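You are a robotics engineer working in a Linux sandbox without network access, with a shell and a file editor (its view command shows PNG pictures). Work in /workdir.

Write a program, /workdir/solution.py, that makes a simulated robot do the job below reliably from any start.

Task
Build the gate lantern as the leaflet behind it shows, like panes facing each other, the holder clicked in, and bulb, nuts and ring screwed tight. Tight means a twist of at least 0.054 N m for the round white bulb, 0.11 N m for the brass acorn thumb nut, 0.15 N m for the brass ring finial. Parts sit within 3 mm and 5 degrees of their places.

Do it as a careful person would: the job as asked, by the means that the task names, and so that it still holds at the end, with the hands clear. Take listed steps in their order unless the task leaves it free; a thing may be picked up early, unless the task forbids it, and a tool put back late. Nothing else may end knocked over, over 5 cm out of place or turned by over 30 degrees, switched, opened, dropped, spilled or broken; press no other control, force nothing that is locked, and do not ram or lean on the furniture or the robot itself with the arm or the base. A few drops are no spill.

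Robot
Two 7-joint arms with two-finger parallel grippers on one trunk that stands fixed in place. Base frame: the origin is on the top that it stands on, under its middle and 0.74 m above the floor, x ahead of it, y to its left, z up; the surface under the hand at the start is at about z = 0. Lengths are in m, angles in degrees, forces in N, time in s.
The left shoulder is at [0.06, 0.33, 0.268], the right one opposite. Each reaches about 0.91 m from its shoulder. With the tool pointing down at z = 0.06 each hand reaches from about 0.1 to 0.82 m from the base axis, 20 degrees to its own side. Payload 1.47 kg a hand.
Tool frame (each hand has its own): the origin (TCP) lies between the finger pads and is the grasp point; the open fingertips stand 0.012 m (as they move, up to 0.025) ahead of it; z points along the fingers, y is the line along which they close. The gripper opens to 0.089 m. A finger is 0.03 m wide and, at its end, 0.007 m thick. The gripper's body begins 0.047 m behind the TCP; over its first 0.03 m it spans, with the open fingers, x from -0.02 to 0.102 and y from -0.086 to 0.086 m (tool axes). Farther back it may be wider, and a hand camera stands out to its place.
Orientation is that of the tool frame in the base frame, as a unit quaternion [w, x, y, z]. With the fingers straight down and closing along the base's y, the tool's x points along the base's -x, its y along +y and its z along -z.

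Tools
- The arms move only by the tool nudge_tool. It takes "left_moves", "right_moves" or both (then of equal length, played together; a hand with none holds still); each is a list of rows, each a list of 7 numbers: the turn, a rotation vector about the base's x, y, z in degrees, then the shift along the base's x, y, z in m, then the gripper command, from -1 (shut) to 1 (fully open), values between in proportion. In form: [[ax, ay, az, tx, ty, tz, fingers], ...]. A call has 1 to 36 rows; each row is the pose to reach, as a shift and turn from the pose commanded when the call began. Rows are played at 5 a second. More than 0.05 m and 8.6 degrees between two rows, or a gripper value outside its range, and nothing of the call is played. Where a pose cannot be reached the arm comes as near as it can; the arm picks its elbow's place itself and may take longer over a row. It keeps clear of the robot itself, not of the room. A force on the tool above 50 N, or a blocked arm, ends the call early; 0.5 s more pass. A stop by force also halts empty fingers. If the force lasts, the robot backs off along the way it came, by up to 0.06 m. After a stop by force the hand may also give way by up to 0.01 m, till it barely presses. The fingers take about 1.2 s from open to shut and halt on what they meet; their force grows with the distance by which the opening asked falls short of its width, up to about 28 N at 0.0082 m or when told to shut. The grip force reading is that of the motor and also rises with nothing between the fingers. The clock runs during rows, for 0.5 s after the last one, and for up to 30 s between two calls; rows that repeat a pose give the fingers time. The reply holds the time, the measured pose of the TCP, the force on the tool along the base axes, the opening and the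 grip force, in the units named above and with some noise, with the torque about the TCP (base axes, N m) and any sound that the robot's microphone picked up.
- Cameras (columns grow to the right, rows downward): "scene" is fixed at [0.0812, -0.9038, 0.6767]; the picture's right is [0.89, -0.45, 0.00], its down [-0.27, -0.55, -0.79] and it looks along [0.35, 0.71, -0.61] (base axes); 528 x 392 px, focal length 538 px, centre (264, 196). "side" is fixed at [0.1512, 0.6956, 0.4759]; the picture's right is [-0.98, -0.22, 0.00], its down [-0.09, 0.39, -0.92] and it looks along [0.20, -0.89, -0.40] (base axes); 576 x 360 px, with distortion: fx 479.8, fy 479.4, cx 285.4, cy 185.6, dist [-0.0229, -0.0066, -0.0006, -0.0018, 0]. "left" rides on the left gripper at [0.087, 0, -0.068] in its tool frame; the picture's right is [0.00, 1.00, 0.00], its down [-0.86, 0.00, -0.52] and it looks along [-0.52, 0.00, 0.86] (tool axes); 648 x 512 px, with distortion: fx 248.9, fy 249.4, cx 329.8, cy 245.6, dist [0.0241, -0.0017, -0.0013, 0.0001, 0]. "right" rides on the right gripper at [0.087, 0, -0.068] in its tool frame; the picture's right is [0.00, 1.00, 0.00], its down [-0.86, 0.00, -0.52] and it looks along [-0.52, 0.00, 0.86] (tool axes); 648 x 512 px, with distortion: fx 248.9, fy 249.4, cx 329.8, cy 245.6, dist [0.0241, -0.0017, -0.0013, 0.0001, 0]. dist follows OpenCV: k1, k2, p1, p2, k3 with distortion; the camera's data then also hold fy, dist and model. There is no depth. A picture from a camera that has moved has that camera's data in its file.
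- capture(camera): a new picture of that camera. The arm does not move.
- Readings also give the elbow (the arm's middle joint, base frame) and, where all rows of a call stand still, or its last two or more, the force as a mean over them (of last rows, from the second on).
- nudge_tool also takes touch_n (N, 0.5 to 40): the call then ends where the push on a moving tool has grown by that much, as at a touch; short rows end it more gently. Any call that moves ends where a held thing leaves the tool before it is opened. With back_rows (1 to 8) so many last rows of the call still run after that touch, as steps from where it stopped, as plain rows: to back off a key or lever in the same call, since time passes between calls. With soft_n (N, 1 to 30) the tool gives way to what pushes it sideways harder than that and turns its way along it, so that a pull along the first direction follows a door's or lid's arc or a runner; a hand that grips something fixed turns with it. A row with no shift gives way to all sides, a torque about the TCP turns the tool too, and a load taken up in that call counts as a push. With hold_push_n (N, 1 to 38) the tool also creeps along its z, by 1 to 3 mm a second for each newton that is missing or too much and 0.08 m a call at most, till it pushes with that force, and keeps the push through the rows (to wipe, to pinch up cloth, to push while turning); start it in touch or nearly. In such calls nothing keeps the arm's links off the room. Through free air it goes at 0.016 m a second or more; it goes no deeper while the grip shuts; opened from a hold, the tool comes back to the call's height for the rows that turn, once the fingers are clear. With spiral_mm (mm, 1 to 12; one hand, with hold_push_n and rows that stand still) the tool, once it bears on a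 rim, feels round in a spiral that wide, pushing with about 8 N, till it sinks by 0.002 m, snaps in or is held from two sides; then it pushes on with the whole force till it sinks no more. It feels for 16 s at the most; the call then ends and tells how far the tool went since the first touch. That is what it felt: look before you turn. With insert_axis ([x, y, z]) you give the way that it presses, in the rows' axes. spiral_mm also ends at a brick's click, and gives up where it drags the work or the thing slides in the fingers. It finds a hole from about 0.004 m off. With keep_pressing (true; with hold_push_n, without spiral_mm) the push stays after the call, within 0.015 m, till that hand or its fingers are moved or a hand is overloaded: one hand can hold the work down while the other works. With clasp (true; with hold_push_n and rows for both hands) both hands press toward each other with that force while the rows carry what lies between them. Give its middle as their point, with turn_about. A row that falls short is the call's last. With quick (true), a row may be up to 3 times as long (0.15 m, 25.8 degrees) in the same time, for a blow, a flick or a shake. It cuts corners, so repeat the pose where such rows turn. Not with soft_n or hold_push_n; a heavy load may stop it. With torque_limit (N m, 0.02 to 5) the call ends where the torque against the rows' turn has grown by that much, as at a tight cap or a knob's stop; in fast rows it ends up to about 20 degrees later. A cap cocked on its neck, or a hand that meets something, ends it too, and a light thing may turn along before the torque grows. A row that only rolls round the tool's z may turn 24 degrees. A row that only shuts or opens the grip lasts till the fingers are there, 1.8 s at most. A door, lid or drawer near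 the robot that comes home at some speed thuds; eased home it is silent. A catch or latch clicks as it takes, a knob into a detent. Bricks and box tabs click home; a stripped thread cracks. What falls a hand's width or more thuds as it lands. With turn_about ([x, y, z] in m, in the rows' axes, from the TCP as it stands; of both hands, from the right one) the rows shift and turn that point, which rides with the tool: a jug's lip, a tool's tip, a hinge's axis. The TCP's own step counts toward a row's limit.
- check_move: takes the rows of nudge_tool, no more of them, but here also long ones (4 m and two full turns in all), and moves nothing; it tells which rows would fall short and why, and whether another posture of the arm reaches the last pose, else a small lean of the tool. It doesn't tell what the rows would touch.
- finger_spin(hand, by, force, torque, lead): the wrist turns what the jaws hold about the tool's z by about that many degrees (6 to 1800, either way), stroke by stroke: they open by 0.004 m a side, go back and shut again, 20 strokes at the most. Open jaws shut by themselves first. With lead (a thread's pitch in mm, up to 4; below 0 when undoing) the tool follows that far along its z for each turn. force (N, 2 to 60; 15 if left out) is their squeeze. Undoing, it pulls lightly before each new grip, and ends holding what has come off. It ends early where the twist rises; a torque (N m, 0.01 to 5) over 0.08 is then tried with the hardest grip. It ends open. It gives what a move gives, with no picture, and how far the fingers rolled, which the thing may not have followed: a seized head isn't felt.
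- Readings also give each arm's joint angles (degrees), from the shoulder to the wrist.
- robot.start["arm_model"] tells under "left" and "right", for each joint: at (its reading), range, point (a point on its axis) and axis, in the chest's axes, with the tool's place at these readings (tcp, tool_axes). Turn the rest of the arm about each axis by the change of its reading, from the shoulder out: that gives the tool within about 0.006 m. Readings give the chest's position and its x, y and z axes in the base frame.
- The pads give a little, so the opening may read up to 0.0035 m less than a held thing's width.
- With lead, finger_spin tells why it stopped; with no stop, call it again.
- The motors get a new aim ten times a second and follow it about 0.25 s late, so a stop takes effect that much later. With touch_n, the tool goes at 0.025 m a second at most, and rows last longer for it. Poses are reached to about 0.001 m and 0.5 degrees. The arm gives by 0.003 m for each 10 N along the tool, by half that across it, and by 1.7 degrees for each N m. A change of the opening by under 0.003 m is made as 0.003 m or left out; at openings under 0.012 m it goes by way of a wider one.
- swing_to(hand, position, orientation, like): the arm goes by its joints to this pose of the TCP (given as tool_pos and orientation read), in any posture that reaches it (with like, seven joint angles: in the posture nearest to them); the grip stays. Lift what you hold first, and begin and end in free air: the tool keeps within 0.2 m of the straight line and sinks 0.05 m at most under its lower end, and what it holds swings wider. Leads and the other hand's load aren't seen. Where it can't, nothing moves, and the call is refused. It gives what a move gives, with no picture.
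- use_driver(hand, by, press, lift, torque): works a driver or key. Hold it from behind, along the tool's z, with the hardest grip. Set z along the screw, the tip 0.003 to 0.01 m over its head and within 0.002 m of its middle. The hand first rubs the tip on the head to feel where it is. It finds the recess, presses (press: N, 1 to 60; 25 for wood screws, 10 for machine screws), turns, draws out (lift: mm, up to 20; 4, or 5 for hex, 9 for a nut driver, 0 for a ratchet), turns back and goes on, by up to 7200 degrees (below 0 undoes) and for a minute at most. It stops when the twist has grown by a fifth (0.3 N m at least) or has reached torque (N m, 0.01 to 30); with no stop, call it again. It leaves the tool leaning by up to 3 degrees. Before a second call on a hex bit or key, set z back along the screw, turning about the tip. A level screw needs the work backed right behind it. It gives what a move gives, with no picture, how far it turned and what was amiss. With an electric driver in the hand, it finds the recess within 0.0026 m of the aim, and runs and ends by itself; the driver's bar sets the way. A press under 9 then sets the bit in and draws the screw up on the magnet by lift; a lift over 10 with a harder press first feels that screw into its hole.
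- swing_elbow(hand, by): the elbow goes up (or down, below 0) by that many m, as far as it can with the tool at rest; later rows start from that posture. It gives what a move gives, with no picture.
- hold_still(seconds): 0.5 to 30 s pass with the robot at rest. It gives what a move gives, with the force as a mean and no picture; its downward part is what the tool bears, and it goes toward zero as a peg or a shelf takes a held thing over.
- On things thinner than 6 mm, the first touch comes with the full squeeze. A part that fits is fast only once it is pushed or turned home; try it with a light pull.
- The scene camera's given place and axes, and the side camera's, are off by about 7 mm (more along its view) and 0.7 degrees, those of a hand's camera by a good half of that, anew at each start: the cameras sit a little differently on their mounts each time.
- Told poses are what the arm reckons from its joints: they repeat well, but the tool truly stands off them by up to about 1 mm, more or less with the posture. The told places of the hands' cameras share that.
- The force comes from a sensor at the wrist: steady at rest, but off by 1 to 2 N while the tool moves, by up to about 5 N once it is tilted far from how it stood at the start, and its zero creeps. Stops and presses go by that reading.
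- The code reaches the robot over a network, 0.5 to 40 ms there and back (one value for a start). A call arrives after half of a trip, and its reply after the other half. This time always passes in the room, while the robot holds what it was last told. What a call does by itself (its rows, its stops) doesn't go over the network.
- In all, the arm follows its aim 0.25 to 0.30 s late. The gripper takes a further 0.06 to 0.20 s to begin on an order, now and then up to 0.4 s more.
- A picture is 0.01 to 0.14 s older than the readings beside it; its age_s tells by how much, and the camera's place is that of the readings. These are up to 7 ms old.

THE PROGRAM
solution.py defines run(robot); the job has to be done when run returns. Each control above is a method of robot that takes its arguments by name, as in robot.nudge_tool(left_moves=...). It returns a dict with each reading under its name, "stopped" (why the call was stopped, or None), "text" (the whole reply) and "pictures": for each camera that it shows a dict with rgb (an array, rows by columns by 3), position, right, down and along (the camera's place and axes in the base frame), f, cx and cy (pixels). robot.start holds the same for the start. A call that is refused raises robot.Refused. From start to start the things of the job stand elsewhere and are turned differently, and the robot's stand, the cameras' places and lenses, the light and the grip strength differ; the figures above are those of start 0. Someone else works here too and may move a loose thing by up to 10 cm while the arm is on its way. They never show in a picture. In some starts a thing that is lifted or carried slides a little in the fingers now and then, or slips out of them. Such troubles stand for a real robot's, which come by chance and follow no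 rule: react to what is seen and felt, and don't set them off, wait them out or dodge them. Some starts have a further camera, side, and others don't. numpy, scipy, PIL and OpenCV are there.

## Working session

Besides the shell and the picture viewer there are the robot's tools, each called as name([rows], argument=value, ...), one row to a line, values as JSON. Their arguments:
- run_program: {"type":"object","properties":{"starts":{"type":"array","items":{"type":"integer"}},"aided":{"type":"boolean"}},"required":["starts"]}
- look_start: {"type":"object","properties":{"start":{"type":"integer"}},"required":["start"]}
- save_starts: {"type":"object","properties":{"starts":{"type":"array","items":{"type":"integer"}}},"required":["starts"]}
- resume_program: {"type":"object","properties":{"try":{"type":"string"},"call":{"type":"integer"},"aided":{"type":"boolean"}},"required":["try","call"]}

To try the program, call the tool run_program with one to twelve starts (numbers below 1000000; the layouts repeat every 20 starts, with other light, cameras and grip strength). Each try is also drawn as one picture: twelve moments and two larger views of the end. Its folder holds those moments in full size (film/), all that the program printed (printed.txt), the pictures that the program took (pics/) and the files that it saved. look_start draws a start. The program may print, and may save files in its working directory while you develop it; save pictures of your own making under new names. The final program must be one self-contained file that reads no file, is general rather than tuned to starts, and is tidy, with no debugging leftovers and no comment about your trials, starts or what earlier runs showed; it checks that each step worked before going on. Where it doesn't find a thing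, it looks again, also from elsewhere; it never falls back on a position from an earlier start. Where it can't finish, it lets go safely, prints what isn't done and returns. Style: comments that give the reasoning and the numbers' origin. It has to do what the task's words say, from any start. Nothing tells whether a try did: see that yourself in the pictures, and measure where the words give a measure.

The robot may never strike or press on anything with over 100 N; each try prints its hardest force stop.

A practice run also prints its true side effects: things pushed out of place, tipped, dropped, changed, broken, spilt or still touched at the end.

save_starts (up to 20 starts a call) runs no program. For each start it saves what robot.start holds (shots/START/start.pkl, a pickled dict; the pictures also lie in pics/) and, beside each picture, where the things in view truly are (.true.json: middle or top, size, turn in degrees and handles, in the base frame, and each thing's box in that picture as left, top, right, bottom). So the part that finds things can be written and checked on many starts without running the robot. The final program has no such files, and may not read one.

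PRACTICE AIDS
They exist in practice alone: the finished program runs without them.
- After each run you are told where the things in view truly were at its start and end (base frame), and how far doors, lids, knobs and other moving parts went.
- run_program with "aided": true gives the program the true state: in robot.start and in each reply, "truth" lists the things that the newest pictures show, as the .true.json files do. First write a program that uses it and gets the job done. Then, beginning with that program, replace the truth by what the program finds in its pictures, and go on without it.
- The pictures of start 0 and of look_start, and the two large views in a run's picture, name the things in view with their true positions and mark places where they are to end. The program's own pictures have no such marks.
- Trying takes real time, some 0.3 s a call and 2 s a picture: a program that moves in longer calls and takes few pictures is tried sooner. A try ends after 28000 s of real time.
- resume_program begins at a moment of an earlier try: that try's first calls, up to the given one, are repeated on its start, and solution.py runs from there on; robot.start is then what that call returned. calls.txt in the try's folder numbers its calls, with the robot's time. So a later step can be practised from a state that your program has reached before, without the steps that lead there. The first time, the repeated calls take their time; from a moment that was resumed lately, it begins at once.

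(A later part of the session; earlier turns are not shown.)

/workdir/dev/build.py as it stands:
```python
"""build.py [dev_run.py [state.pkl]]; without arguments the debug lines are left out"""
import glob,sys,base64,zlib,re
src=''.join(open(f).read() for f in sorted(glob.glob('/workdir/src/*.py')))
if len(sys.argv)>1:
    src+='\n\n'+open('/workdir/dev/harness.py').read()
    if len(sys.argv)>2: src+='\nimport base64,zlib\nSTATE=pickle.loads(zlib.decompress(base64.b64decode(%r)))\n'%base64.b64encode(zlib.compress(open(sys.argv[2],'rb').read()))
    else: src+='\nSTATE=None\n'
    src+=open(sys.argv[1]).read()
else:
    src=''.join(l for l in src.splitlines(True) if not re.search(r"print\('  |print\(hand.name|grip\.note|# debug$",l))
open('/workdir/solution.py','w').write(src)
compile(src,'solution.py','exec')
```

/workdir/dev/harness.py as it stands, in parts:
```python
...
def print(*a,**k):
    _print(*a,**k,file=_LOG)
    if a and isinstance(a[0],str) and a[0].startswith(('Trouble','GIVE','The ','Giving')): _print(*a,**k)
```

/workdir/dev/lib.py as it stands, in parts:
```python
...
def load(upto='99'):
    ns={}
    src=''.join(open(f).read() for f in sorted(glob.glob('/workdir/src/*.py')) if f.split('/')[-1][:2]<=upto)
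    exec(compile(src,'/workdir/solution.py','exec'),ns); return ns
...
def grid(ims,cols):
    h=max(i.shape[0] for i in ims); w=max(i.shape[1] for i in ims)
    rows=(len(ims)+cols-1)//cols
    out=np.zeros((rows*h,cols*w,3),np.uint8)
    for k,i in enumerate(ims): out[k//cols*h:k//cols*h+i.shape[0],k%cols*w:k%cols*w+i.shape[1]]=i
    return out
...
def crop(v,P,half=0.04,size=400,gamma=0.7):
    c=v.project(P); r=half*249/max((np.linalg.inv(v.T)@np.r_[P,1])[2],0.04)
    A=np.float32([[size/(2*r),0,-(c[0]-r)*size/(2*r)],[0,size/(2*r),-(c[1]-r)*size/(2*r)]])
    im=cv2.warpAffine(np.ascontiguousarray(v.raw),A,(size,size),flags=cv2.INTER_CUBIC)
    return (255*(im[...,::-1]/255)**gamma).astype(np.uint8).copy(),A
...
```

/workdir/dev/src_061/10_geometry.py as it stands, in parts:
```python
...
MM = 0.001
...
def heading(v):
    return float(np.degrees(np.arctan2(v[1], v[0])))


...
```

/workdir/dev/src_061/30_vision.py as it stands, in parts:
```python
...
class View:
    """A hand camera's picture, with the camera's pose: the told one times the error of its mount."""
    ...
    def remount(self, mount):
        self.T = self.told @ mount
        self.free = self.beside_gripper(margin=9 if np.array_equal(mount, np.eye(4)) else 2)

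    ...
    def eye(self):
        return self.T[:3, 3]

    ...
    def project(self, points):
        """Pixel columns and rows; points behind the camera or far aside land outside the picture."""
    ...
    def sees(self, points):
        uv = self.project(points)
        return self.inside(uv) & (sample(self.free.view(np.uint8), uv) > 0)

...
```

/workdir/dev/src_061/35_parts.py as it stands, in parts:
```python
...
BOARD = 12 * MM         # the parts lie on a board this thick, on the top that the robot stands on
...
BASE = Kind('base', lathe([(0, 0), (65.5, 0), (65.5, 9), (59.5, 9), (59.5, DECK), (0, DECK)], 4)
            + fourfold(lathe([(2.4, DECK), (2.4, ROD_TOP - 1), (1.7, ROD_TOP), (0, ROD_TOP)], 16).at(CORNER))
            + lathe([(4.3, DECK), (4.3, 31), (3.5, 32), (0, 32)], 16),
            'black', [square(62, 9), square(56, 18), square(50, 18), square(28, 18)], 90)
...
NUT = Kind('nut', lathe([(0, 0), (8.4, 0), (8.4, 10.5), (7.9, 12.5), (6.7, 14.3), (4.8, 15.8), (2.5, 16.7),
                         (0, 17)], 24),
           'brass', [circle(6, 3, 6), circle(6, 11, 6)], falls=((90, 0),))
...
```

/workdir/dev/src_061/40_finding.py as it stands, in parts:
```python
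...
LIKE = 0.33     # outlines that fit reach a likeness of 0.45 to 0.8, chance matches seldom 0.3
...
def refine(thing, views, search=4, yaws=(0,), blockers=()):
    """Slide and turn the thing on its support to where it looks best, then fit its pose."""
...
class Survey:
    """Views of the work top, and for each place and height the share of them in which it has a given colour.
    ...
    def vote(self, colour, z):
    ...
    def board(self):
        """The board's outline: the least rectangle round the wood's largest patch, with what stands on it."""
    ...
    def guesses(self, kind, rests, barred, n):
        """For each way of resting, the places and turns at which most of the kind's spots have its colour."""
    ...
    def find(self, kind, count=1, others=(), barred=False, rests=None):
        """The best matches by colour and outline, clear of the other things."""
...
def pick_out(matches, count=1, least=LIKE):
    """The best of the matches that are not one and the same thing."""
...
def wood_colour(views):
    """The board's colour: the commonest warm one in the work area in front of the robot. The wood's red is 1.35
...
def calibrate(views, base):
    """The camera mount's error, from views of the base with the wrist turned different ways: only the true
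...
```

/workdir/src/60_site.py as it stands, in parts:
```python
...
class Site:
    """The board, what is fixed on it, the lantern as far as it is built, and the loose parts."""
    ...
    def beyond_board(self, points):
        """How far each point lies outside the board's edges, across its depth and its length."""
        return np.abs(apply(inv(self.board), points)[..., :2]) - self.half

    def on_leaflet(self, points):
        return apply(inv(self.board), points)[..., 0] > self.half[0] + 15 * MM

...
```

```bash
cd /workdir; sed -n 420,700p src/70_builder.py; cat dev/g3.py; ls runs/061_start129 | head -30; tail -40 runs/061_start129/printed.txt
```

```text
        place = self.facing_for(hand, seat)
        clear = (25 if seat.kind in PANES else 12) * MM
        self.travel(hand, raised(self.site.lantern.T @ place @ inv(hand.load.T), seat.entry + clear))
        for _ in range(3):
            view = hand.look()
            self.sight_load(hand, view)
            self.sight_lantern(view, [hand.load.kind.mesh.at(view.tool @ hand.load.T)])
            goal = self.site.lantern.T @ place @ inv(hand.load.T)
            error = np.linalg.norm(goal[:2, 3] - hand.p[:2])
            hand.go(raised(goal, seat.entry + clear))
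            if error < 1.5 * MM:
                break
        return place, goal

    def peck(self, hand, seat, goal):
        """Peck for the way onto the guide; returns the seated pose, shifted to the line that went in, or None.
        Sliding about under pressure would drag and twist the loose parts, so the hand lifts between tries.
        The camera tells places least well along its line of sight, the tool's x. Each miss makes the places round
        it less likely, and the next try goes to the likeliest left."""
        places = patch(4, 0.25)
        belief = (1 + ((places[:, :2] / (1.6 * MM, 1 * MM)) ** 2).sum(1)) ** -2
        axes = down(lean_and_facing(goal[:3, :3])[1])
        step = 1 * MM if seat.entry - seat.caught < 0.01 else 2.5 * MM

        def catches(place):
            """The chance that a try at this place goes in, for each place where the guide may be."""
            return np.exp(-(((places - place)[:, :2] / seat.window) ** 2).sum(1) ** 2)

        for attempt in range(20):
            line = shifted(goal, axes @ max(places, key=lambda place: catches(place) @ belief))
            if attempt:
                hand.go(raised(line, hand.aim[2, 3] - line[2, 3]))
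            legs = [] if attempt else [(raised(line, seat.entry + 4 * MM), 2.5 * MM)]
            hand.feel(*legs, (raised(line, seat.caught - 3 * MM), step), touch=3)
            here, short = axes.T @ (hand.p - goal[:3, 3]) * [1, 1, 0], hand.p[2] - goal[2, 3]
            print('  peck', (here[:2] / MM).round(1), 'short', round(short / MM, 1), 'entry', seat.entry / MM)
            if short < seat.caught:
                return shifted(goal, axes @ here)
            # A thread may take hold at a mere touch; a little turn back frees it. The push is taken off first:
            # a part that is turned while it bears on its guide's tip can jolt the lantern.
            foot = pose((hand.aim @ hand.load.T)[:3, 3])
            back = foot @ pose(R=turn(Z, 8 * (seat.kind in THREADS))) @ inv(foot) @ hand.aim
            hand.go(raised(hand.aim, 1.5 * MM), raised(back, 1.5 * MM), raised(back, 3 * MM))
            if short > seat.entry + 2.5 * MM:       # too early a touch: the part has slid in the fingers
                hand.load.T = shifted(hand.load.T, hand.T[2, :3] * (seat.entry - short))
                break
            belief *= 1 - 0.85 * catches(here)
        return None

    def thread_on(self, hand, seat):
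        """Get the part onto its guide and, unless it has a thread, down it; returns its place on the base and the
        tool's pose with it seated. An unseen slide in the fingers leaves the hand short; more than that is a jam."""
        for _ in range(3):
            place, goal = self.line_up(hand, seat)
            line = self.peck(hand, seat, goal)
            if line is not None and (seat.kind in THREADS or self.slide_home(hand, line) < hand.load.slide * MM):
                hand.load.on_guide = True
                return place, line
            hand.go(raised(hand.aim, max(goal[2, 3] + seat.entry - hand.p[2], 0) + 10 * MM), step=0.005)
        raise Trouble(f'the {seat.kind.name} finds no way in')

    def slide_home(self, hand, line):
        """Along the guide till the part stops, easing off sideways where it binds; returns how far short that is."""
        short = hand.p[2] - line[2, 3]
        for _ in range(4):
            legs = [(raised(line, 8 * MM), 5 * MM)] if short > 12 * MM else []
            hand.feel(*legs, (raised(line, -6 * MM), 1.5 * MM), touch=6)
            before, short = short, hand.p[2] - line[2, 3]
            print('  short', round(short / MM, 1), hand.force, hand.moment, ((hand.p - line[:3, 3]) / MM).round(1))
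            if short < 1.5 * MM or before - short < 0.7 * MM:
                break
            line = shifted(line, hand.force * [1, 1, 0] * 0.15 * MM)        # the arm gives 0.15 mm for each N
        return short

    def stroke(self, hand, foot, angle, step, sink=0.0, **limit):
        """Turn the part about its own axis and follow the thread down; returns how far, and what stopped it."""
        pitch, facing = THREADS[hand.load.kind].pitch, heading(hand.T[:3, 0])
        angles = np.arange(step, max(min(angle, hand.roll(hand.T) + STROKE), step) + 0.1, step)
        drops = sink * angles / angles[-1] + pitch * angles / 360
        stop = hand.play([raised(foot @ pose(R=turn(Z, -a)) @ inv(foot) @ hand.aim, -drop)
                          for a, drop in zip(angles, drops)], **limit)
        if stop and 'torque' not in stop:
            raise Trouble(f'the turn of the {hand.load.kind.name} was cut short: {stop}')
        turned = (facing - heading(hand.T[:3, 0]) + 20) % 360 - 20
        print('  stroke', round(turned), step, limit, round(((hand.T @ hand.load.T)[2, 3] - foot[2, 3]) / MM, 1), hand.force, hand.moment, bool(stop))
        return turned, stop

    def screw_down(self, hand, foot, counted):
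        """Stroke by stroke till the twist rises. The hand stops 0.3 s late, so it goes slowly where the seat may be
        near: in the last third of a turn if the turns were counted from the thread's start, else all the way."""
        thread = THREADS[hand.load.kind]
        height = (hand.T @ hand.load.T)[2, 3] - foot[2, 3]
        left = 360 * (thread.length if counted else height) / thread.pitch
        if counted or height > thread.length - 2 * MM:
            if hand.roll(hand.T) < 0:
                self.regrip(hand, raised(foot, height))
            # Turns under a light push draw the part to the middle of its countersink, where the thread takes it.
            # A hard push at once would tip it between the pads.
            for _ in np.arange(0, max(height - thread.length, 0 if counted else 1 * MM) + 0.8 * MM, 1.2 * MM):
                left -= self.stroke(hand, foot, 40, 8, sink=1.2 * MM)[0]
        while left > -900:
            if hand.roll(hand.T) < 40 - STROKE or angle_between(hand.T[:3, 2], -Z) > 2.5:
                self.regrip(hand, raised(foot, max(left, 0) / 360 * thread.pitch))
            far = counted and left > 130
            angle, step = (left - 90, 16) if far else (360, 6)
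            turned, stop = self.stroke(hand, foot, angle, step, torque_limit=thread.seated)
            left -= max(turned, 10)
            if np.linalg.norm(hand.force[:2]) > 5:      # off the true axis, the hand would drag the lantern about
                foot = shifted(foot, hand.force * [1, 1, 0] * 0.2 * MM)
            if stop and (left < 130 or not counted):
                print('  seated with', round(left), 'left')
                return foot
        raise Trouble(f'the {hand.load.kind.name} does not come to its seat')

    def tighten(self, hand, foot):
        """A slow turn must meet a fifth more than the twist asked for. The stop at that twist pulls the part back a
        little, so a last turn follows that nothing stops."""
        thread = THREADS[hand.load.kind]
        for _ in range(4):
            if hand.roll(hand.T) < 60 + thread.last - STROKE:
                self.regrip(hand, foot)
            hand.wait(hand.T)
            stop = self.stroke(hand, foot, 60, thread.pace, torque_limit=1.2 * thread.tight)[1]
            self.stroke(hand, foot, thread.last, 2 * thread.pace)
            if stop:
                return
        raise Trouble(f'the {hand.load.kind.name} does not come tight')

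    def regrip(self, hand, T):
        """Open, roll the wrist back on the axis of the part at T and take hold again. Rolls may be 24 degrees a row."""
        load, hand.load = hand.load, None
        load.grip = grip = load.grip.straight
        load.T = inv(grip.tool)
        tool = pose(T[:3, 3] + Z * grip.tool[2, 3], down(lean_and_facing(hand.T[:3, :3])[1]))
        back = STROKE - hand.roll(tool)
        back -= back % (load.kind.period or 1)
        hand.command = (2 * RING.radius if load.kind is RING else grip.width) + 9 * MM
        rolls = [tool @ pose(R=turn(Z, -a)) for a in np.linspace(0, back, int(back / 23.5) + 2)]
        if hand.play([hand.aim] + hand.line(hand.aim, tool) + rolls[1:]):
            raise Trouble(f'the fingers met something by the {load.kind.name}')
        self.close_on(hand, load, slack=3 * MM)

    def let_go(self, hand):
        opening, hand.load = hand.load.grip.opening, None
        hand.fingers(opening)
        hand.go(raised(hand.aim, 0.03), step=0.01)

    def confirm(self, hand, seat, place):
        """See that the part is in its place, and add it to the lantern's model as it sits there."""
        kind, lantern = seat.kind, self.site.lantern
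        hand.command = max(hand.command, 0.05)
        if kind in PANES:       # as it was held, the camera sees it edge on
            over = raised(hand.aim, 0.02)
            hand.go(over, over @ pose(R=turn(Z, np.copysign(64, hand.roll(over)))))
        else:
            hand.fingers(hand.command)
        view = hand.look()
        self.sight_lantern(view, [kind.mesh.at(lantern.T @ place)])
        T = best_pose(kind.mesh, [lantern.T @ place], np.outer(np.arange(0, 9) * MM, Z), [view], [lantern.mesh])
        spread = 1, 1, 0.7, 0.2, 0.2, 2 if kind.period else 0.01
        T = fit(kind.mesh, T, [view], T, spread, [lantern.mesh], reaches=CLOSE)
        thing = Thing(kind, T, likeness(kind.mesh, T, [view], blockers=[lantern.mesh])[0])
        print('  CONFIRM', kind.name, ((inv(lantern.T) @ T - seat.T)[:3, 3] / MM).round(1), round(apart(inv(lantern.T) @ T, place), 1), round(thing.merit, 2))
        if thing.merit < LIKE or self.site.height_over(seat, thing) > HOME:
            raise Trouble(f'the {kind.name} is not seen in its place')
        self.site.fill(seat, inv(lantern.T) @ T)

    def fit_part(self, seat):
        """One step of the leaflet, from wherever the part is now."""
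        site, kind = self.site, seat.kind
        things = site.parts_for(seat)       # the ones that can be taken now make room for the others
        thing = next((t for t in things[:-1] if site.height_over(seat, t) < HOME or self.choose(t)), things[-1])
        height = site.height_over(seat, thing)      # after trouble it may be on its guide already
        if kind not in THREADS and height < HOME:
            site.loose.remove(thing)
            return site.fill(seat, inv(site.lantern.T) @ thing.T)
        half_on = kind in THREADS and height < seat.caught
        if half_on:
            hand = self.take_hold(thing)
            hand.load.on_guide = True
            foot = raised(thing.T, -height)
            place, line = inv(site.lantern.T) @ foot, foot @ inv(hand.load.T)
        else:
            hand = self.fetch(thing)
            place, line = self.thread_on(hand, seat)
        if kind in THREADS:
            foot = self.screw_down(hand, pose((line @ hand.load.T)[:3, 3]), counted=not half_on)
            self.tighten(hand, foot)
        if kind is HOLDER and not hand.press(line):
            raise Trouble('the lamp holder does not click')
        place = place @ pose(R=turn(Z, heading(hand.T[:3, 0]) - heading(line[:3, 0])))
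        self.let_go(hand)
        self.confirm(hand, seat, place)

    # ---- when something goes wrong

    def put_back(self, hand):
        """Where it came from; but what stood on a peg, or came from the other hand, is stood on the board."""
        load = hand.load
        hand.go(raised(hand.aim, 0.02), step=0.005)
        if load.home is None or load.kind in (POST, DISC) and load.stood:
            self.stand_up(hand)
        else:
            self.set_down(hand, load.home)

    def clear_hands(self):
        """Empty hands back off first: one may be round the part that the other holds."""
        for hand in sorted(self.hands, key=lambda hand: hand.load is not None):
            hand.aim = hand.T
            if hand.load and hand.load.on_guide:
                self.let_go(hand)
            elif hand.load:
                self.put_back(hand)
            elif hand.p[2] < 0.29:
                hand.fingers(min(max(hand.command, hand.opening + 8 * MM, 14 * MM), WIDEST))
                hand.play(hand.line(hand.aim, backed(hand.aim, 0.03), 0.01))
            self.park(hand)

    def look_again(self):
        """Find the lantern and all loose parts anew, from other places than at the attempt before."""
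        site = self.site
        views = [view for hand in self.hands for view in self.overview(hand)]
        site.find_lantern(Survey(views, site.on_leaflet))
        hand = min(self.hands, key=lambda hand: hand.strain(pose(site.lantern.T[:3, 3], down(0))))
        close = self.look_round(hand, site.lantern)
        site.lantern.T = refine(site.lantern, close, 3).T
        seat = next(seat for seat in SEATS if seat not in site.filled)
        survey = Survey([view.past(site.lantern.skin) for view in views + close], site.on_leaflet)
        site.take_stock(survey, site.on_guide(seat, close), upset=seat.kind)

    def persist(self, step, *arguments):
        """Try a step; after trouble, clear the hands, see how things stand now, and try again."""
        for self.attempt in range(ATTEMPTS):
            try:
                if self.attempt:
                    self.clear_hands()
                    if self.site:
                        self.look_again()
                return step(*arguments)
            except (Trouble, ValueError) as trouble:        # the fits raise the latter on pictures that show nothing
                print(f'Trouble: {trouble}.')
        raise Trouble(f'{ATTEMPTS} attempts at one step failed')


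def run(robot):
    builder = Builder(robot)
    try:
        builder.persist(builder.get_bearings)
        for seat in SEATS:
            builder.persist(builder.fit_part, seat)
        print('The lantern is built.')
    except Trouble as trouble:
        done = builder.site.filled if builder.site else ()
        print(f'Giving up, as {trouble}. Not fitted:', ', '.join(seat.kind.name for seat in SEATS if seat not in done))
    try:
        builder.clear_hands()
    except Trouble as trouble:
        print(f'The hands could not be cleared: {trouble}.')
from lib import *
import sys,time
ns=load(); exec(open('harness.py').read().replace("open('log.txt','w',buffering=1)","sys.stdout"),ns); globals().update(ns)
class R:
    start=pickle.load(open('/workdir/shots/0/start.pkl','rb')); Refused=KeyError
def builder(f):
    b=Builder(R); load_state(b,pickle.load(open(f,'rb'))); return b
if __name__=='__main__':
  for g in fitting_grips(NUT,(0,24,-24)):
    P=apply(g.tool,[[15*MM,0,fingertip(g.width)],[-15*MM,0,fingertip(g.width)]]); print((P/MM).round(1).tolist(),g.straight is g)
    if g.tool[2,0]<0 and g.straight is not g: break
  for f,kinds in (('029_start27/state_2_*',[BULB,POST,AMBER,NUT]),('029_start37/state_0_38*',[NUT,POST,AMBER,DISC,ROOF]),('029_start28/state_0_38*',[NUT,POST,AMBER])):
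    b=builder(sorted(glob.glob('/workdir/runs/'+f))[0]); print(f)
    for t in b.site.loose:
        if t.kind in kinds:
            t0=time.time(); sys.stdout.write(f'{t.kind.name[:5]} {(t.middle*1000).round()} '); h,g=b.choose(t)
            if g.makeshift:
                h.load=Load(t.kind,g,t.T); b.site.loose.remove(t); print(b.open_place(h,t.T)[:3,3],time.time()-t0)
calls.txt
film
film.png
pics
printed.txt
solution.py
Trouble: the reflector is not where it was.
Trouble: the nut slipped out of the fingers.
Trouble: the fingers did not close on the nut.
Trouble: the fingers did not close on the nut.
Trouble: the nut could not be grasped, and had to be dragged.
Trouble: no nut is in sight.
Trouble: no nut is in sight.
Trouble: no nut is in sight.
Trouble: no nut is in sight.
Trouble: no nut is in sight.
Trouble: no nut is in sight.
Trouble: no nut is in sight.
Trouble: no nut is in sight.
Trouble: no nut is in sight.
Trouble: no nut is in sight.
Trouble: no nut is in sight.
Trouble: no nut is in sight.
Giving up, as 15 attempts at one step failed. Not fitted: nut, roof, rain disc, ring finial
```

```bash
cd /workdir; ls runs/061_start129/pics | tail -8; ls runs/061_start129/pics | wc -l; cat runs/061_start129/pics/$(ls runs/061_start129/pics | grep json | tail -1); cat dev/lib.py; cat dev/harness.py; sed -n 1,110p src/30_vision.py; tail -30 runs/061_start129/calls.txt | cut -c1-150; nproc
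```

```text
991_right.json
991_right.png
993_right.json
993_right.png
996_right.json
996_right.png
999_left.json
999_left.png
644
{"position": [0.4957, 0.4569, 0.3279], "right": [-0.4999, -0.8661, 0.0009], "down": [-0.7386, 0.4267, 0.5219], "along": [-0.4525, 0.2603, -0.853], "f": 248.9, "cx": 329.8, "cy": 245.6, "fy": 249.4, "dist": [0.0241, -0.0017, -0.0013, 0.0001, 0], "model": "radial", "age_s": 0.037}import glob,pickle,json
import numpy as np, cv2
def load(upto='99'):
    ns={}
    src=''.join(open(f).read() for f in sorted(glob.glob('/workdir/src/*.py')) if f.split('/')[-1][:2]<=upto)
    exec(compile(src,'/workdir/solution.py','exec'),ns); return ns
def overlay(view,items,scale=4,crop=None,pad=12,size=None):
    """items: list of meshes (world)"""
    pts=[]
    for m in items:
        P=view.outline(m,[o for o in items if o is not m],spacing=1.5)[0]
        pts.append(view.project(P))
    allp=np.concatenate(pts)
    h,w=view.smooth.shape[:2]
    if crop is None:
        if len(allp)==0: crop=(0,0,w,h)
        else: crop=(max(0,int(allp[:,0].min())-pad),max(0,int(allp[:,1].min())-pad),min(w,int(allp[:,0].max())+pad),min(h,int(allp[:,1].max())+pad))
    x0,y0,x1,y1=crop
    if size: scale=size/max(x1-x0,y1-y0)
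    im=np.clip(255*(view.smooth[y0:y1,x0:x1,::-1]/255)**0.75,0,255).astype(np.uint8)
    im=cv2.resize(im,None,fx=scale,fy=scale,interpolation=cv2.INTER_CUBIC)
    for uv in allp:
        u,v=(uv-[x0,y0]+0.5)*scale-0.5
        cv2.circle(im,(int(round(u*16)),int(round(v*16))),12,(0,0,255) ,-1,cv2.LINE_AA,4)
    if size:
        out=np.zeros((size,size,3),np.uint8); out[:im.shape[0],:im.shape[1]]=im[:size,:size]; im=out
    return im
def grid(ims,cols):
    h=max(i.shape[0] for i in ims); w=max(i.shape[1] for i in ims)
    rows=(len(ims)+cols-1)//cols
    out=np.zeros((rows*h,cols*w,3),np.uint8)
    for k,i in enumerate(ims): out[k//cols*h:k//cols*h+i.shape[0],k%cols*w:k%cols*w+i.shape[1]]=i
    return out
def run_views(ns,run,most=None,only=None):
    """call number -> View for a run folder"""
    import os
    L=pickle.load(open(f'/workdir/runs/{run}/looks.pkl','rb'))
    fs=sorted((f for f in glob.glob(f'/workdir/runs/{run}/pics/*.json') if not os.path.basename(f).startswith('000') and 'true' not in f and ('left' in f or 'right' in f)),key=lambda f:int(os.path.basename(f).split('_')[0]))
    fs=fs[-len(L):] if len(fs)>len(L) else fs
    out={}; final={l['hand']:l for l in L}
    for l,f in list(zip(L,fs))[:most]:
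        if only and l['n'] not in only: continue
        pic=json.load(open(f)); pic['rgb']=cv2.imread(f[:-5]+'.png')[...,::-1]
        v=ns['View'](pic,final[l['hand']]['mount'],l['opening']); v.wood=final[l['hand']]['wood']; v.load=l['load']; v.hand=l['hand']; v.raw=pic['rgb']; out[l['n']]=v
    return out
def rewood(ns,run,V):
    first=run_views(ns,run,18)
    for h in ('left','right'):
        w=ns['wood_colour']([v for v in first.values() if v.hand==h][:5])
        for v in V:
            if v.hand==h: v.wood=w
    return V
def crop(v,P,half=0.04,size=400,gamma=0.7):
    c=v.project(P); r=half*249/max((np.linalg.inv(v.T)@np.r_[P,1])[2],0.04)
    A=np.float32([[size/(2*r),0,-(c[0]-r)*size/(2*r)],[0,size/(2*r),-(c[1]-r)*size/(2*r)]])
    im=cv2.warpAffine(np.ascontiguousarray(v.raw),A,(size,size),flags=cv2.INTER_CUBIC)
    return (255*(im[...,::-1]/255)**gamma).astype(np.uint8).copy(),A
def crop_over(v,P,meshes=(),half=0.04,size=400,held=False,blockers=()):
    im,A=crop(v,P,half,size)
    for m in meshes:
        for uv in v.project(v.outline(m,[o for o in meshes if o is not m]+list(blockers),held,spacing=1.5)[0]):
            u,w=A@np.r_[uv,1]; cv2.circle(im,(int(round(u*16)),int(round(w*16))),12,(0,0,255),-1,cv2.LINE_AA,4)
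    return im
import pickle, os, time, traceback, sys
class Proxy:
    def __init__(s,robot,n=0): s.r=robot; s.start=robot.start; s.Refused=robot.Refused; s.n=n; s.verbose=True
    def __getattr__(s,name):
        if name.startswith('__'): raise AttributeError(name)
        def f(**kw):
            s.n+=1
            rep=getattr(s.r,name)(**kw)
            if name=='capture': print(f'   [{s.n}] capture {kw["camera"]}'); return rep
            if name=='check_move': print(f'   [{s.n}] check',rep['text'][:300].replace('\n',' ')); return rep
            h=kw.get('hand') or ('left' if 'left_moves' in kw else 'right')
            opts={k:v for k,v in kw.items() if not k.endswith('moves') and k!='hand'}
            rows=kw.get(h+'_moves'); known=('time','left_','right_','chest')
            extra=' '.join(l for l in rep['text'].split('\n') if l.strip() and not l.startswith(known) and 'joints allow' not in l)
            extra=extra.replace("the force on the tool changed by as much as was asked; the commanded pose now lies on the row's line, as far along as the tool got",'TOUCH').replace(' (left hand)','').replace(' (right hand)','')
            print(f'   [{s.n}] t={rep["time"]:.1f} {name[:5]} {h[0]} {len(rows) if rows else ""} {opts or ""} p={(np.array(rep[h+"_tool_pos"])*1000).round(1).tolist()} F={rep[h+"_wrist_force"]} Mz={rep[h+"_moment"][2]} w={rep[h+"_opening"]*1000:.1f}/{rep[h+"_grasp_force"]} j={np.round(rep[h+"_joint angles"]).astype(int).tolist()} ez={rep[h+"_elbow"][2]:.2f} {extra[:400]}')
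            if 'truth' in rep and BUILDER: watch(BUILDER[0],rep,h)
            return rep
        return f
BUILDER=[]; LAST={}
KEY={'lamp holder':'holder','reflector':'reflector','bulb':'white bulb','post':'post','amber pane':'amber','opal pane':'opal','top frame':'frame','nut':'nut','roof':'roof','rain disc':'disc','ring finial':'finial'}
def watch(b,rep,h):
    hand=[x for x in b.hands if x.name==h][0]; L=hand.load
    if 'DROP' in LAST and LAST['DROP'][0]>0:
        LAST['DROP'][0]-=1; tr=[t for t in rep['truth'] if KEY[LAST['DROP'][1]] in t['name']]
        if LAST['DROP'][0]%6==0: print('    FELL',[(t['centre'],t['yaw'],t['tilt']) for t in tr])
    if not L: LAST.pop(h,None); return
    w,x,y,z=rep[h+'_orientation']; T=pose(rep[h+'_tool_pos']+hand.bias,Rotation.from_quat([x,y,z,w]).as_matrix())
    tr=[t for t in rep['truth'] if KEY[L.kind.name] in t['name']]
    if 'left the tool' in rep['text']: LAST['DROP']=[19,L.kind.name]; print('Trouble-DROP',L.kind.name,'tool',T[:3,3].round(3),'foot z',round((T@L.T)[2,3],3))
    if not tr: return
    mid=apply(T@L.T,L.kind.middle); t=min(tr,key=lambda t:np.linalg.norm(t['centre']-mid))
    if np.linalg.norm(t['centre']-mid)>0.03: return
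    off=apply(inv(T),t['centre'])/MM; tilt=t['tilt']-angle_between((T@L.T)[:3,2],Z)
    if h in LAST and LAST[h][0] is L and (abs(off-LAST[h][1])>(4.5,4.5,2)).any() and not L.on_guide+(L.kind in THREADS)==2: print('Trouble-SLIDE',L.kind.name,(off-LAST[h][1]).round(1),'tilt',t['tilt'],'foot z',round((T@L.T)[2,3],3))
    LAST[h]=(L,off)
KINDS={k.name:k for k in list(globals().values()) if isinstance(k,Kind)}
def save_state(b,robot,tag):
    s=b.site
    st=dict(v=2,n=robot.n,hands=[dict(mount=h.mount,wood=h.wood,bias=h.bias,aim=h.aim,command=h.command,load=h.load and (h.load.kind.name,h.load.grip.__dict__,h.load.T,h.load.home)) for h in b.hands],
      site=dict(board=s.board,half=s.half,fixtures=s.fixtures.astype(np.float32),plugs=np.packbits(s.plugs),shape=s.plugs.shape,T=s.lantern.T,loose=[(t.kind.name,t.T) for t in s.loose],filled=[(SEATS.index(q),T) for q,T in s.filled.items()]))
    pickle.dump(st,open(f'state_{tag}.pkl','wb')); print(f'STATE {tag} at call {robot.n}')
def load_state(b,st):
    for h,d in zip(b.hands,st['hands']):
        h.mount,h.wood,h.bias,h.aim,h.command=d['mount'],d['wood'],d['bias'],d['aim'],d['command']; h.read(h.robot.start)
        if d['load']:
            g=Grip(np.eye(4),0.01); g.__dict__.update(d['load'][1]); g.straight=g; h.load=Load(KINDS[d['load'][0]],g,(d['load']+(None,))[3]); h.load.T=d['load'][2]
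    d=st['site']; s=b.site=Site.__new__(Site); s.board,s.half,s.fixtures=d['board'],d['half'],d['fixtures']
    s.plugs=np.unpackbits(d['plugs'])[:d['shape'][0]*d['shape'][1]].reshape(d['shape'])>0; s.grid=Survey([]).grid
    s.lantern=Thing(BASE,d['T']); s.filled={}; s.loose=[Thing(KINDS[k],T) for k,T in d['loose']]
    Q=np.eye(4) if 'v' in st else pose(R=turn(Z,90))
    for t in s.loose: t.T=t.T@Q if t.kind in PANES else t.T
    for i,T in d['filled']: s.fill(SEATS[i],T@Q if SEATS[i].kind in PANES else T)
_look=Hand.look
def look(self):
    aim,p=self.aim,self.p; v=_look(self)
    if 0: print('      cam-aim',((v.tool-aim)[:3,3]*1000).round(2),rotvec(v.tool[:3,:3]@aim[:3,:3].T).round(2),'bias',(self.bias*1000).round(2))
    LOOKS.append(dict(n=self.robot.n,hand=self.name,mount=self.mount,opening=self.opening,wood=self.wood,load=self.load and (self.load.kind.name,self.load.T)))
    pickle.dump(LOOKS,open('looks.pkl','wb'))
    return v
Hand.look=look; LOOKS=[]
def begin(robot):
    robot=Proxy(robot,STATE['n'] if STATE else 0); b=Builder(robot); BUILDER.append(b)
    if STATE: load_state(b,STATE)
    return robot,b

def instrument(b,robot):
    _fit,_fetch=b.fit_part,b.fetch
    def fit_part(seat):
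        i=SEATS.index(seat); save_state(b,robot,f'{i}_{robot.n}'); print('== SEAT',i,seat.kind.name); return _fit(seat)
    b.fit_part=fit_part
_run=run
_print=print; _LOG=open('log.txt','w',buffering=1)
def print(*a,**k):
    _print(*a,**k,file=_LOG)
    if a and isinstance(a[0],str) and a[0].startswith(('Trouble','GIVE','The ','Giving')): _print(*a,**k)


# ---------------------------------------------------------------- pictures

def ramp(value, start, end):
    return np.clip((value - start) / (end - start), 0, 1)


def sample(image, uv):
    """Values of an image at pixel positions of any shape; zero outside."""
    flat = np.asarray(uv, np.float32).reshape(-1, 2)
    padded = np.resize(flat, (len(flat) // 1024 + 1, 1024, 2))      # OpenCV takes no long single row
    values = cv2.remap(image, padded, None, cv2.INTER_LINEAR).reshape(-1, *image.shape[2:])
    return values[:len(flat)].reshape(*np.shape(uv)[:-1], *image.shape[2:])


class View:
    """A hand camera's picture, with the camera's pose: the told one times the error of its mount."""

    def __init__(self, picture, mount, opening):
        axes = np.array([picture['right'], picture['down'], picture['along']], float).T
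        self.told = pose(picture['position'], Rotation.from_matrix(axes).as_matrix())
        self.tool = self.told @ inv(CAMERA_SEAT)
        self.focal = np.array([picture['f'], picture.get('fy', picture['f'])], float)
        self.centre = np.array([picture['cx'], picture['cy']], float) - 0.5     # told from the first pixel's corner
        self.dist = np.asarray(picture.get('dist', np.zeros(5)), float)
        self.smooth = cv2.GaussianBlur(np.asarray(picture['rgb'], np.float32), (0, 0), 0.6)
        self.opening, self.wood = opening, None
        self.remount(mount)

    def remount(self, mount):
        self.T = self.told @ mount
        self.free = self.beside_gripper(margin=9 if np.array_equal(mount, np.eye(4)) else 2)

    @property
    def eye(self):
        return self.T[:3, 3]

    def beside_gripper(self, margin):
        """The pixels that the own fingers and the gripper's body (the lowest sixth) leave free."""
        covered = np.zeros(self.smooth.shape[:2], np.uint8)
        for b in gripper_boxes(self.opening)[:8]:
            corners = np.array(list(itertools.product(b[:2], b[2:4], b[4:]))) * MM
            cv2.fillConvexPoly(covered, cv2.convexHull(self.project(apply(self.tool, corners)).round().astype(int)), 1)
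        covered[len(covered) * 5 // 6:] = 1
        return cv2.dilate(covered, np.ones((2 * margin + 1,) * 2)) == 0

    def past(self, points):
        """This view without the pixels that a thing covers, given by points on its faces."""
        view, covered = copy.copy(self), np.zeros(self.free.shape, np.uint8)
        uv = self.project(points)
        covered[tuple(uv[self.inside(uv), ::-1].round().astype(int).T)] = 1
        view.free = self.free & (cv2.morphologyEx(covered, cv2.MORPH_CLOSE, np.ones((11, 11))) == 0)
        return view

    def project(self, points):
        """Pixel columns and rows; points behind the camera or far aside land outside the picture."""
        c = apply(inv(self.T), points)
        depth = np.maximum(c[..., 2], 1e-6)
        x, y = np.clip(c[..., 0] / depth, -2, 2), np.clip(c[..., 1] / depth, -2, 2)
        k1, k2, p1, p2, k3 = self.dist
        r2 = x * x + y * y
        k = 1 + r2 * (k1 + r2 * (k2 + r2 * k3))
        bent = np.stack([x * k + 2 * p1 * x * y + p2 * (r2 + 2 * x * x),
                         y * k + p1 * (r2 + 2 * y * y) + 2 * p2 * x * y], -1)
        return bent * self.focal + self.centre

    def inside(self, uv):
        return np.all((uv > 3) & (uv < np.array(self.free.shape[::-1]) - 4), axis=-1)

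    def sees(self, points):
        uv = self.project(points)
        return self.inside(uv) & (sample(self.free.view(np.uint8), uv) > 0)

    def hidden(self, points, mesh, slack=0.7 * MM):
        """Which points lie behind a face of the mesh."""
        towards = ((self.eye - mesh.tris[:, 0]) * mesh.tri_normals).sum(1) > 0
        tris = (mesh.tris[towards] - self.eye).astype(np.float32)
        ray = (points - self.eye).astype(np.float32)
        if not len(tris) or not len(ray):
            return np.zeros(len(ray), bool)
        # The ray's weights on the three corners: all positive inside, summing to over 1 behind.
        duals = np.cross(tris[:, [1, 2, 0]], tris[:, [2, 0, 1]])
        volume = (duals[:, 0] * tris[:, 0]).sum(1)
        duals = (duals / np.where(np.abs(volume) < 1e-14, 1e-14, volume)[:, None, None]).transpose(1, 2, 0).copy()
        limit = 1 + slack / np.linalg.norm(ray, axis=1, keepdims=True)
        behind = np.zeros(len(ray), bool)
        for k in range(0, len(ray), 64):
            a, b, c = (ray[k:k + 64] @ duals[i] for i in range(3))
            behind[k:k + 64] = ((a > 0) & (b > 0) & (c > 0) & (a + b + c > limit[k:k + 64])).any(1)
        return behind

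    def outline(self, mesh, blockers=(), held=False, spacing=2.5):
        """Points on the mesh's visible lines, some pixels apart, the lines' directions and, on its rim, the way out.
        A held thing may lie in front of the fingers, so there these count as one more blocker."""
        a, b = mesh.ends[:, 0], mesh.ends[:, 1]
        facing = np.einsum('ijk,ik->ij', mesh.normals, self.eye - (a + b) / 2) > 0
        drawn = np.flatnonzero((facing[:, 0] != facing[:, 1]) | (facing[:, 0] & mesh.crease))
        length = np.minimum(np.linalg.norm(self.project(a[drawn]) - self.project(b[drawn]), axis=1), 600) / spacing
        ends = np.cumsum(length)
        marks = np.arange(0.5, ends[-1], 1.0) if len(ends) else np.zeros(0)
        k = np.searchsorted(ends, marks)
        edge, t = drawn[k], 1 - (ends[k] - marks) / length[k]
        points = a[edge] + t[:, None] * (b - a)[edge]
        keep = self.inside(self.project(points)) if held else self.sees(points)
        for solid in (mesh, *blockers, *([gripper_mesh(self.opening).at(self.tool)] if held else [])):
            keep[keep] = ~self.hidden(points[keep], solid)
        edge = edge[keep]
        return points[keep], unit(b - a)[edge], mesh.normals[edge].sum(1) * (facing[edge, :1] != facing[edge, 1:])

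1035 1856.9 s nudge_tool
1036 1857.0 s capture
1037 1859.9 s nudge_tool
1038 1859.9 s capture
1039 1862.9 s nudge_tool
1040 1862.9 s capture
1041 1865.8 s swing_to
1042 1867.8 s nudge_tool
1043 1867.9 s capture
1044 1870.8 s nudge_tool
1045 1870.8 s capture
1046 1873.8 s nudge_tool
1047 1873.8 s capture
1048 1876.8 s nudge_tool
1049 1876.8 s capture
1050 1879.7 s nudge_tool
1051 1879.8 s capture
1052 1888.6 s swing_to
1053 1891.5 s nudge_tool
1054 1891.6 s capture
1055 1895.3 s nudge_tool
1056 1895.3 s capture
1057 1898.2 s nudge_tool
1058 1898.3 s capture
1059 1901.2 s nudge_tool
1060 1901.2 s capture
1061 1904.1 s nudge_tool
1062 1905.4 s nudge_tool
1063 1906.1 s nudge_tool
1064 1909.1 s swing_to
2
```

```bash
cd /workdir/dev; cat > z1.py <<'E'
from lib import *
import os,sys
ns=load(); globals().update(ns)
run='/workdir/runs/061_start129'
fs=sorted((f for f in glob.glob(run+'/pics/*.json') if not os.path.basename(f).startswith('000') and 'true' not in f and ('left' in f or 'right' in f)),key=lambda f:int(os.path.basename(f).split('_')[0]))
def V(f,mount=np.eye(4)):
    pic=json.load(open(f)); pic['rgb']=cv2.imread(f[:-5]+'.png')[...,::-1]
    v=View(pic,mount,0.0888); v.hand='left' if 'left' in os.path.basename(f) else 'right'; v.raw=pic['rgb']; v.n=int(os.path.basename(f).split('_')[0]); return v
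first=[V(f) for f in fs[:18]]; print([(v.n,v.hand) for v in first])
own={h:[v for v in first if v.hand==h] for h in ('right','left')}; wood={}; mount={}
for h in own:
    wood[h]=wood_colour(own[h][:5])
    for v in own[h]: v.wood=wood[h]
base=pick_out(Survey(first[:10]).find(BASE),least=LIKE/2)[0]
for h in ('left','right'):
    mount[h]=calibrate(own[h][-4:],base)
    for v in own[h]: v.remount(mount[h])
    base=refine(base,own[h][-4:],10)
site=Site(Survey(first),base.T)
print(site.board[:3,3],site.half,heading(site.board[:3,0]))
last=[]
for f in fs[-30:]:
    h='left' if 'left' in os.path.basename(f) else 'right'; v=V(f,mount[h]); v.wood=wood[h]; last.append(v)
P=np.array([0.185,-0.514,0.004])
ims=[]
for v in last:
    print(v.n,v.hand,v.eye.round(2),v.sees(P[None]),v.project(P).round(),np.linalg.norm(v.eye-P).round(2))
    if v.sees(P[None])[0]: ims.append(crop(v,P,0.05,300)[0])
cv2.imwrite('/workdir/v/z1.png',grid(ims,4))
for views in (last[:15],last[15:]):
    s=Survey(views,site.on_leaflet)
    flat=np.dstack([s.grid,np.zeros(s.grid.shape[:2])]); off=site.beyond_board(flat).max(-1)
    decoys=site.on_leaflet(flat)|(off>0)&(flat[...,0]<0.15)
    rests=NUT.rests+NUT.falls; lower=sorted({(t,-BOARD/MM) for t,_ in rests}); print(lower)
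    i,j=((P[:2]-s.corner)/s.CELL).round().astype(int); print(s.vote('brass',0.004)[i-6:i+7,j-6:j+7].round(1))
    for g in s.guesses(NUT,lower,decoys|(off<0),8): print(' guess',(g.middle/MM).round(),g.upright,round(g.merit,2))
    for m in s.find(NUT,1,[site.lantern],decoys|(off<0),lower): print(' match',(m.middle/MM).round(),m.upright,round(m.merit,2))
E
grep -n "NUT = " ../src/35_parts.py; (PYTHONPATH=.:$PYTHONPATH OMP_NUM_THREADS=1 nice python z1.py > z1.txt 2>&1 &) ; cd ..; python dev/build.py dev/r4.py runs/050_start104/state_8_375.pkl
```

```text
98:NUT = Kind('nut', lathe([(0, 0), (8.4, 0), (8.4, 10.5), (7.9, 12.5), (6.7, 14.3), (4.8, 15.8), (2.5, 16.7),
```

resume_program(try="050_start104", call=375)

```text
start 104: the program ran to its end; ended at 1067 s after 191 calls; force stops 0; side effects: none; picture: runs/062_start104/film.png
truly, at the start (base frame, m): silver cone reflector middle [0.335, 0.08, 0.032], turned -90.0 degrees; grooved corner post middle [0.255, 0.155, 0.06], turned -90.0 degrees; amber pane middle [0.255, 0.245, 0.056], turned -90.0 degrees; grooved corner post middle [0.325, 0.155, 0.06], turned -90.0 degrees; opal pane middle [0.325, 0.245, 0.056], turned -90.0 degrees; grooved corner post middle [0.395, 0.155, 0.06], turned -90.0 degrees; amber pane middle [0.395, 0.245, 0.056], turned -90.0 degrees; grooved corner post middle [0.465, 0.155, 0.06], turned -90.0 degrees; opal pane middle [0.465, 0.245, 0.056], turned -90.0 degrees; square top frame middle [0.345, -0.22, 0.031], turned -90.0 degrees; copper lantern roof middle [0.47, -0.22, 0.047], turned -90.0 degrees; black rain disc middle [0.34, -0.345, 0.027], turned -90.0 degrees; ivory lamp holder middle [0.255, 0.07, 0.035], turned -90.0 degrees; round white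 bulb middle [0.415, 0.075, 0.049], turned -90.0 degrees; brass acorn thumb nut middle [0.245, -0.18, 0.021], turned -90.0 degrees; brass acorn thumb nut middle [0.226, -0.238, 0.021], turned -76.0 degrees
truly, at the end (base frame, m): silver cone reflector middle [0.35, -0.054, 0.05], turned -135.0 degrees; grooved corner post middle [0.396, -0.008, 0.078], turned -179.0 degrees; amber pane middle [0.35, -0.007, 0.08], turned 0.0 degrees; grooved corner post middle [0.397, -0.101, 0.078], turned -90.0 degrees; opal pane middle [0.397, -0.054, 0.08], turned -90.0 degrees; grooved corner post middle [0.305, -0.1, 0.078], turned 180.0 degrees; amber pane middle [0.352, -0.101, 0.08], turned 180.0 degrees; grooved corner post middle [0.304, -0.008, 0.078], turned -180.0 degrees; opal pane middle [0.465, 0.245, 0.056], turned -90.0 degrees; square top frame middle [0.345, -0.22, 0.031], turned -90.0 degrees; copper lantern roof middle [0.47, -0.22, 0.047], turned -90.0 degrees; black rain disc middle [0.34, -0.345, 0.027], turned -90.0 degrees; ivory lamp holder middle [0.35, -0.054, 0.053], turned -91.0 degrees; round white bulb middle [0.35, -0.054, 0.095], turned 55.0 degrees; brass acorn thumb nut middle [0.245, -0.18, 0.021], turned -90.0 degrees; brass acorn thumb nut middle [0.226, -0.238, 0.021], turned -76.0 degrees
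Trouble: the amber pane is not where it was.
Trouble: the amber pane slipped out of the fingers.
The steps are done.
```

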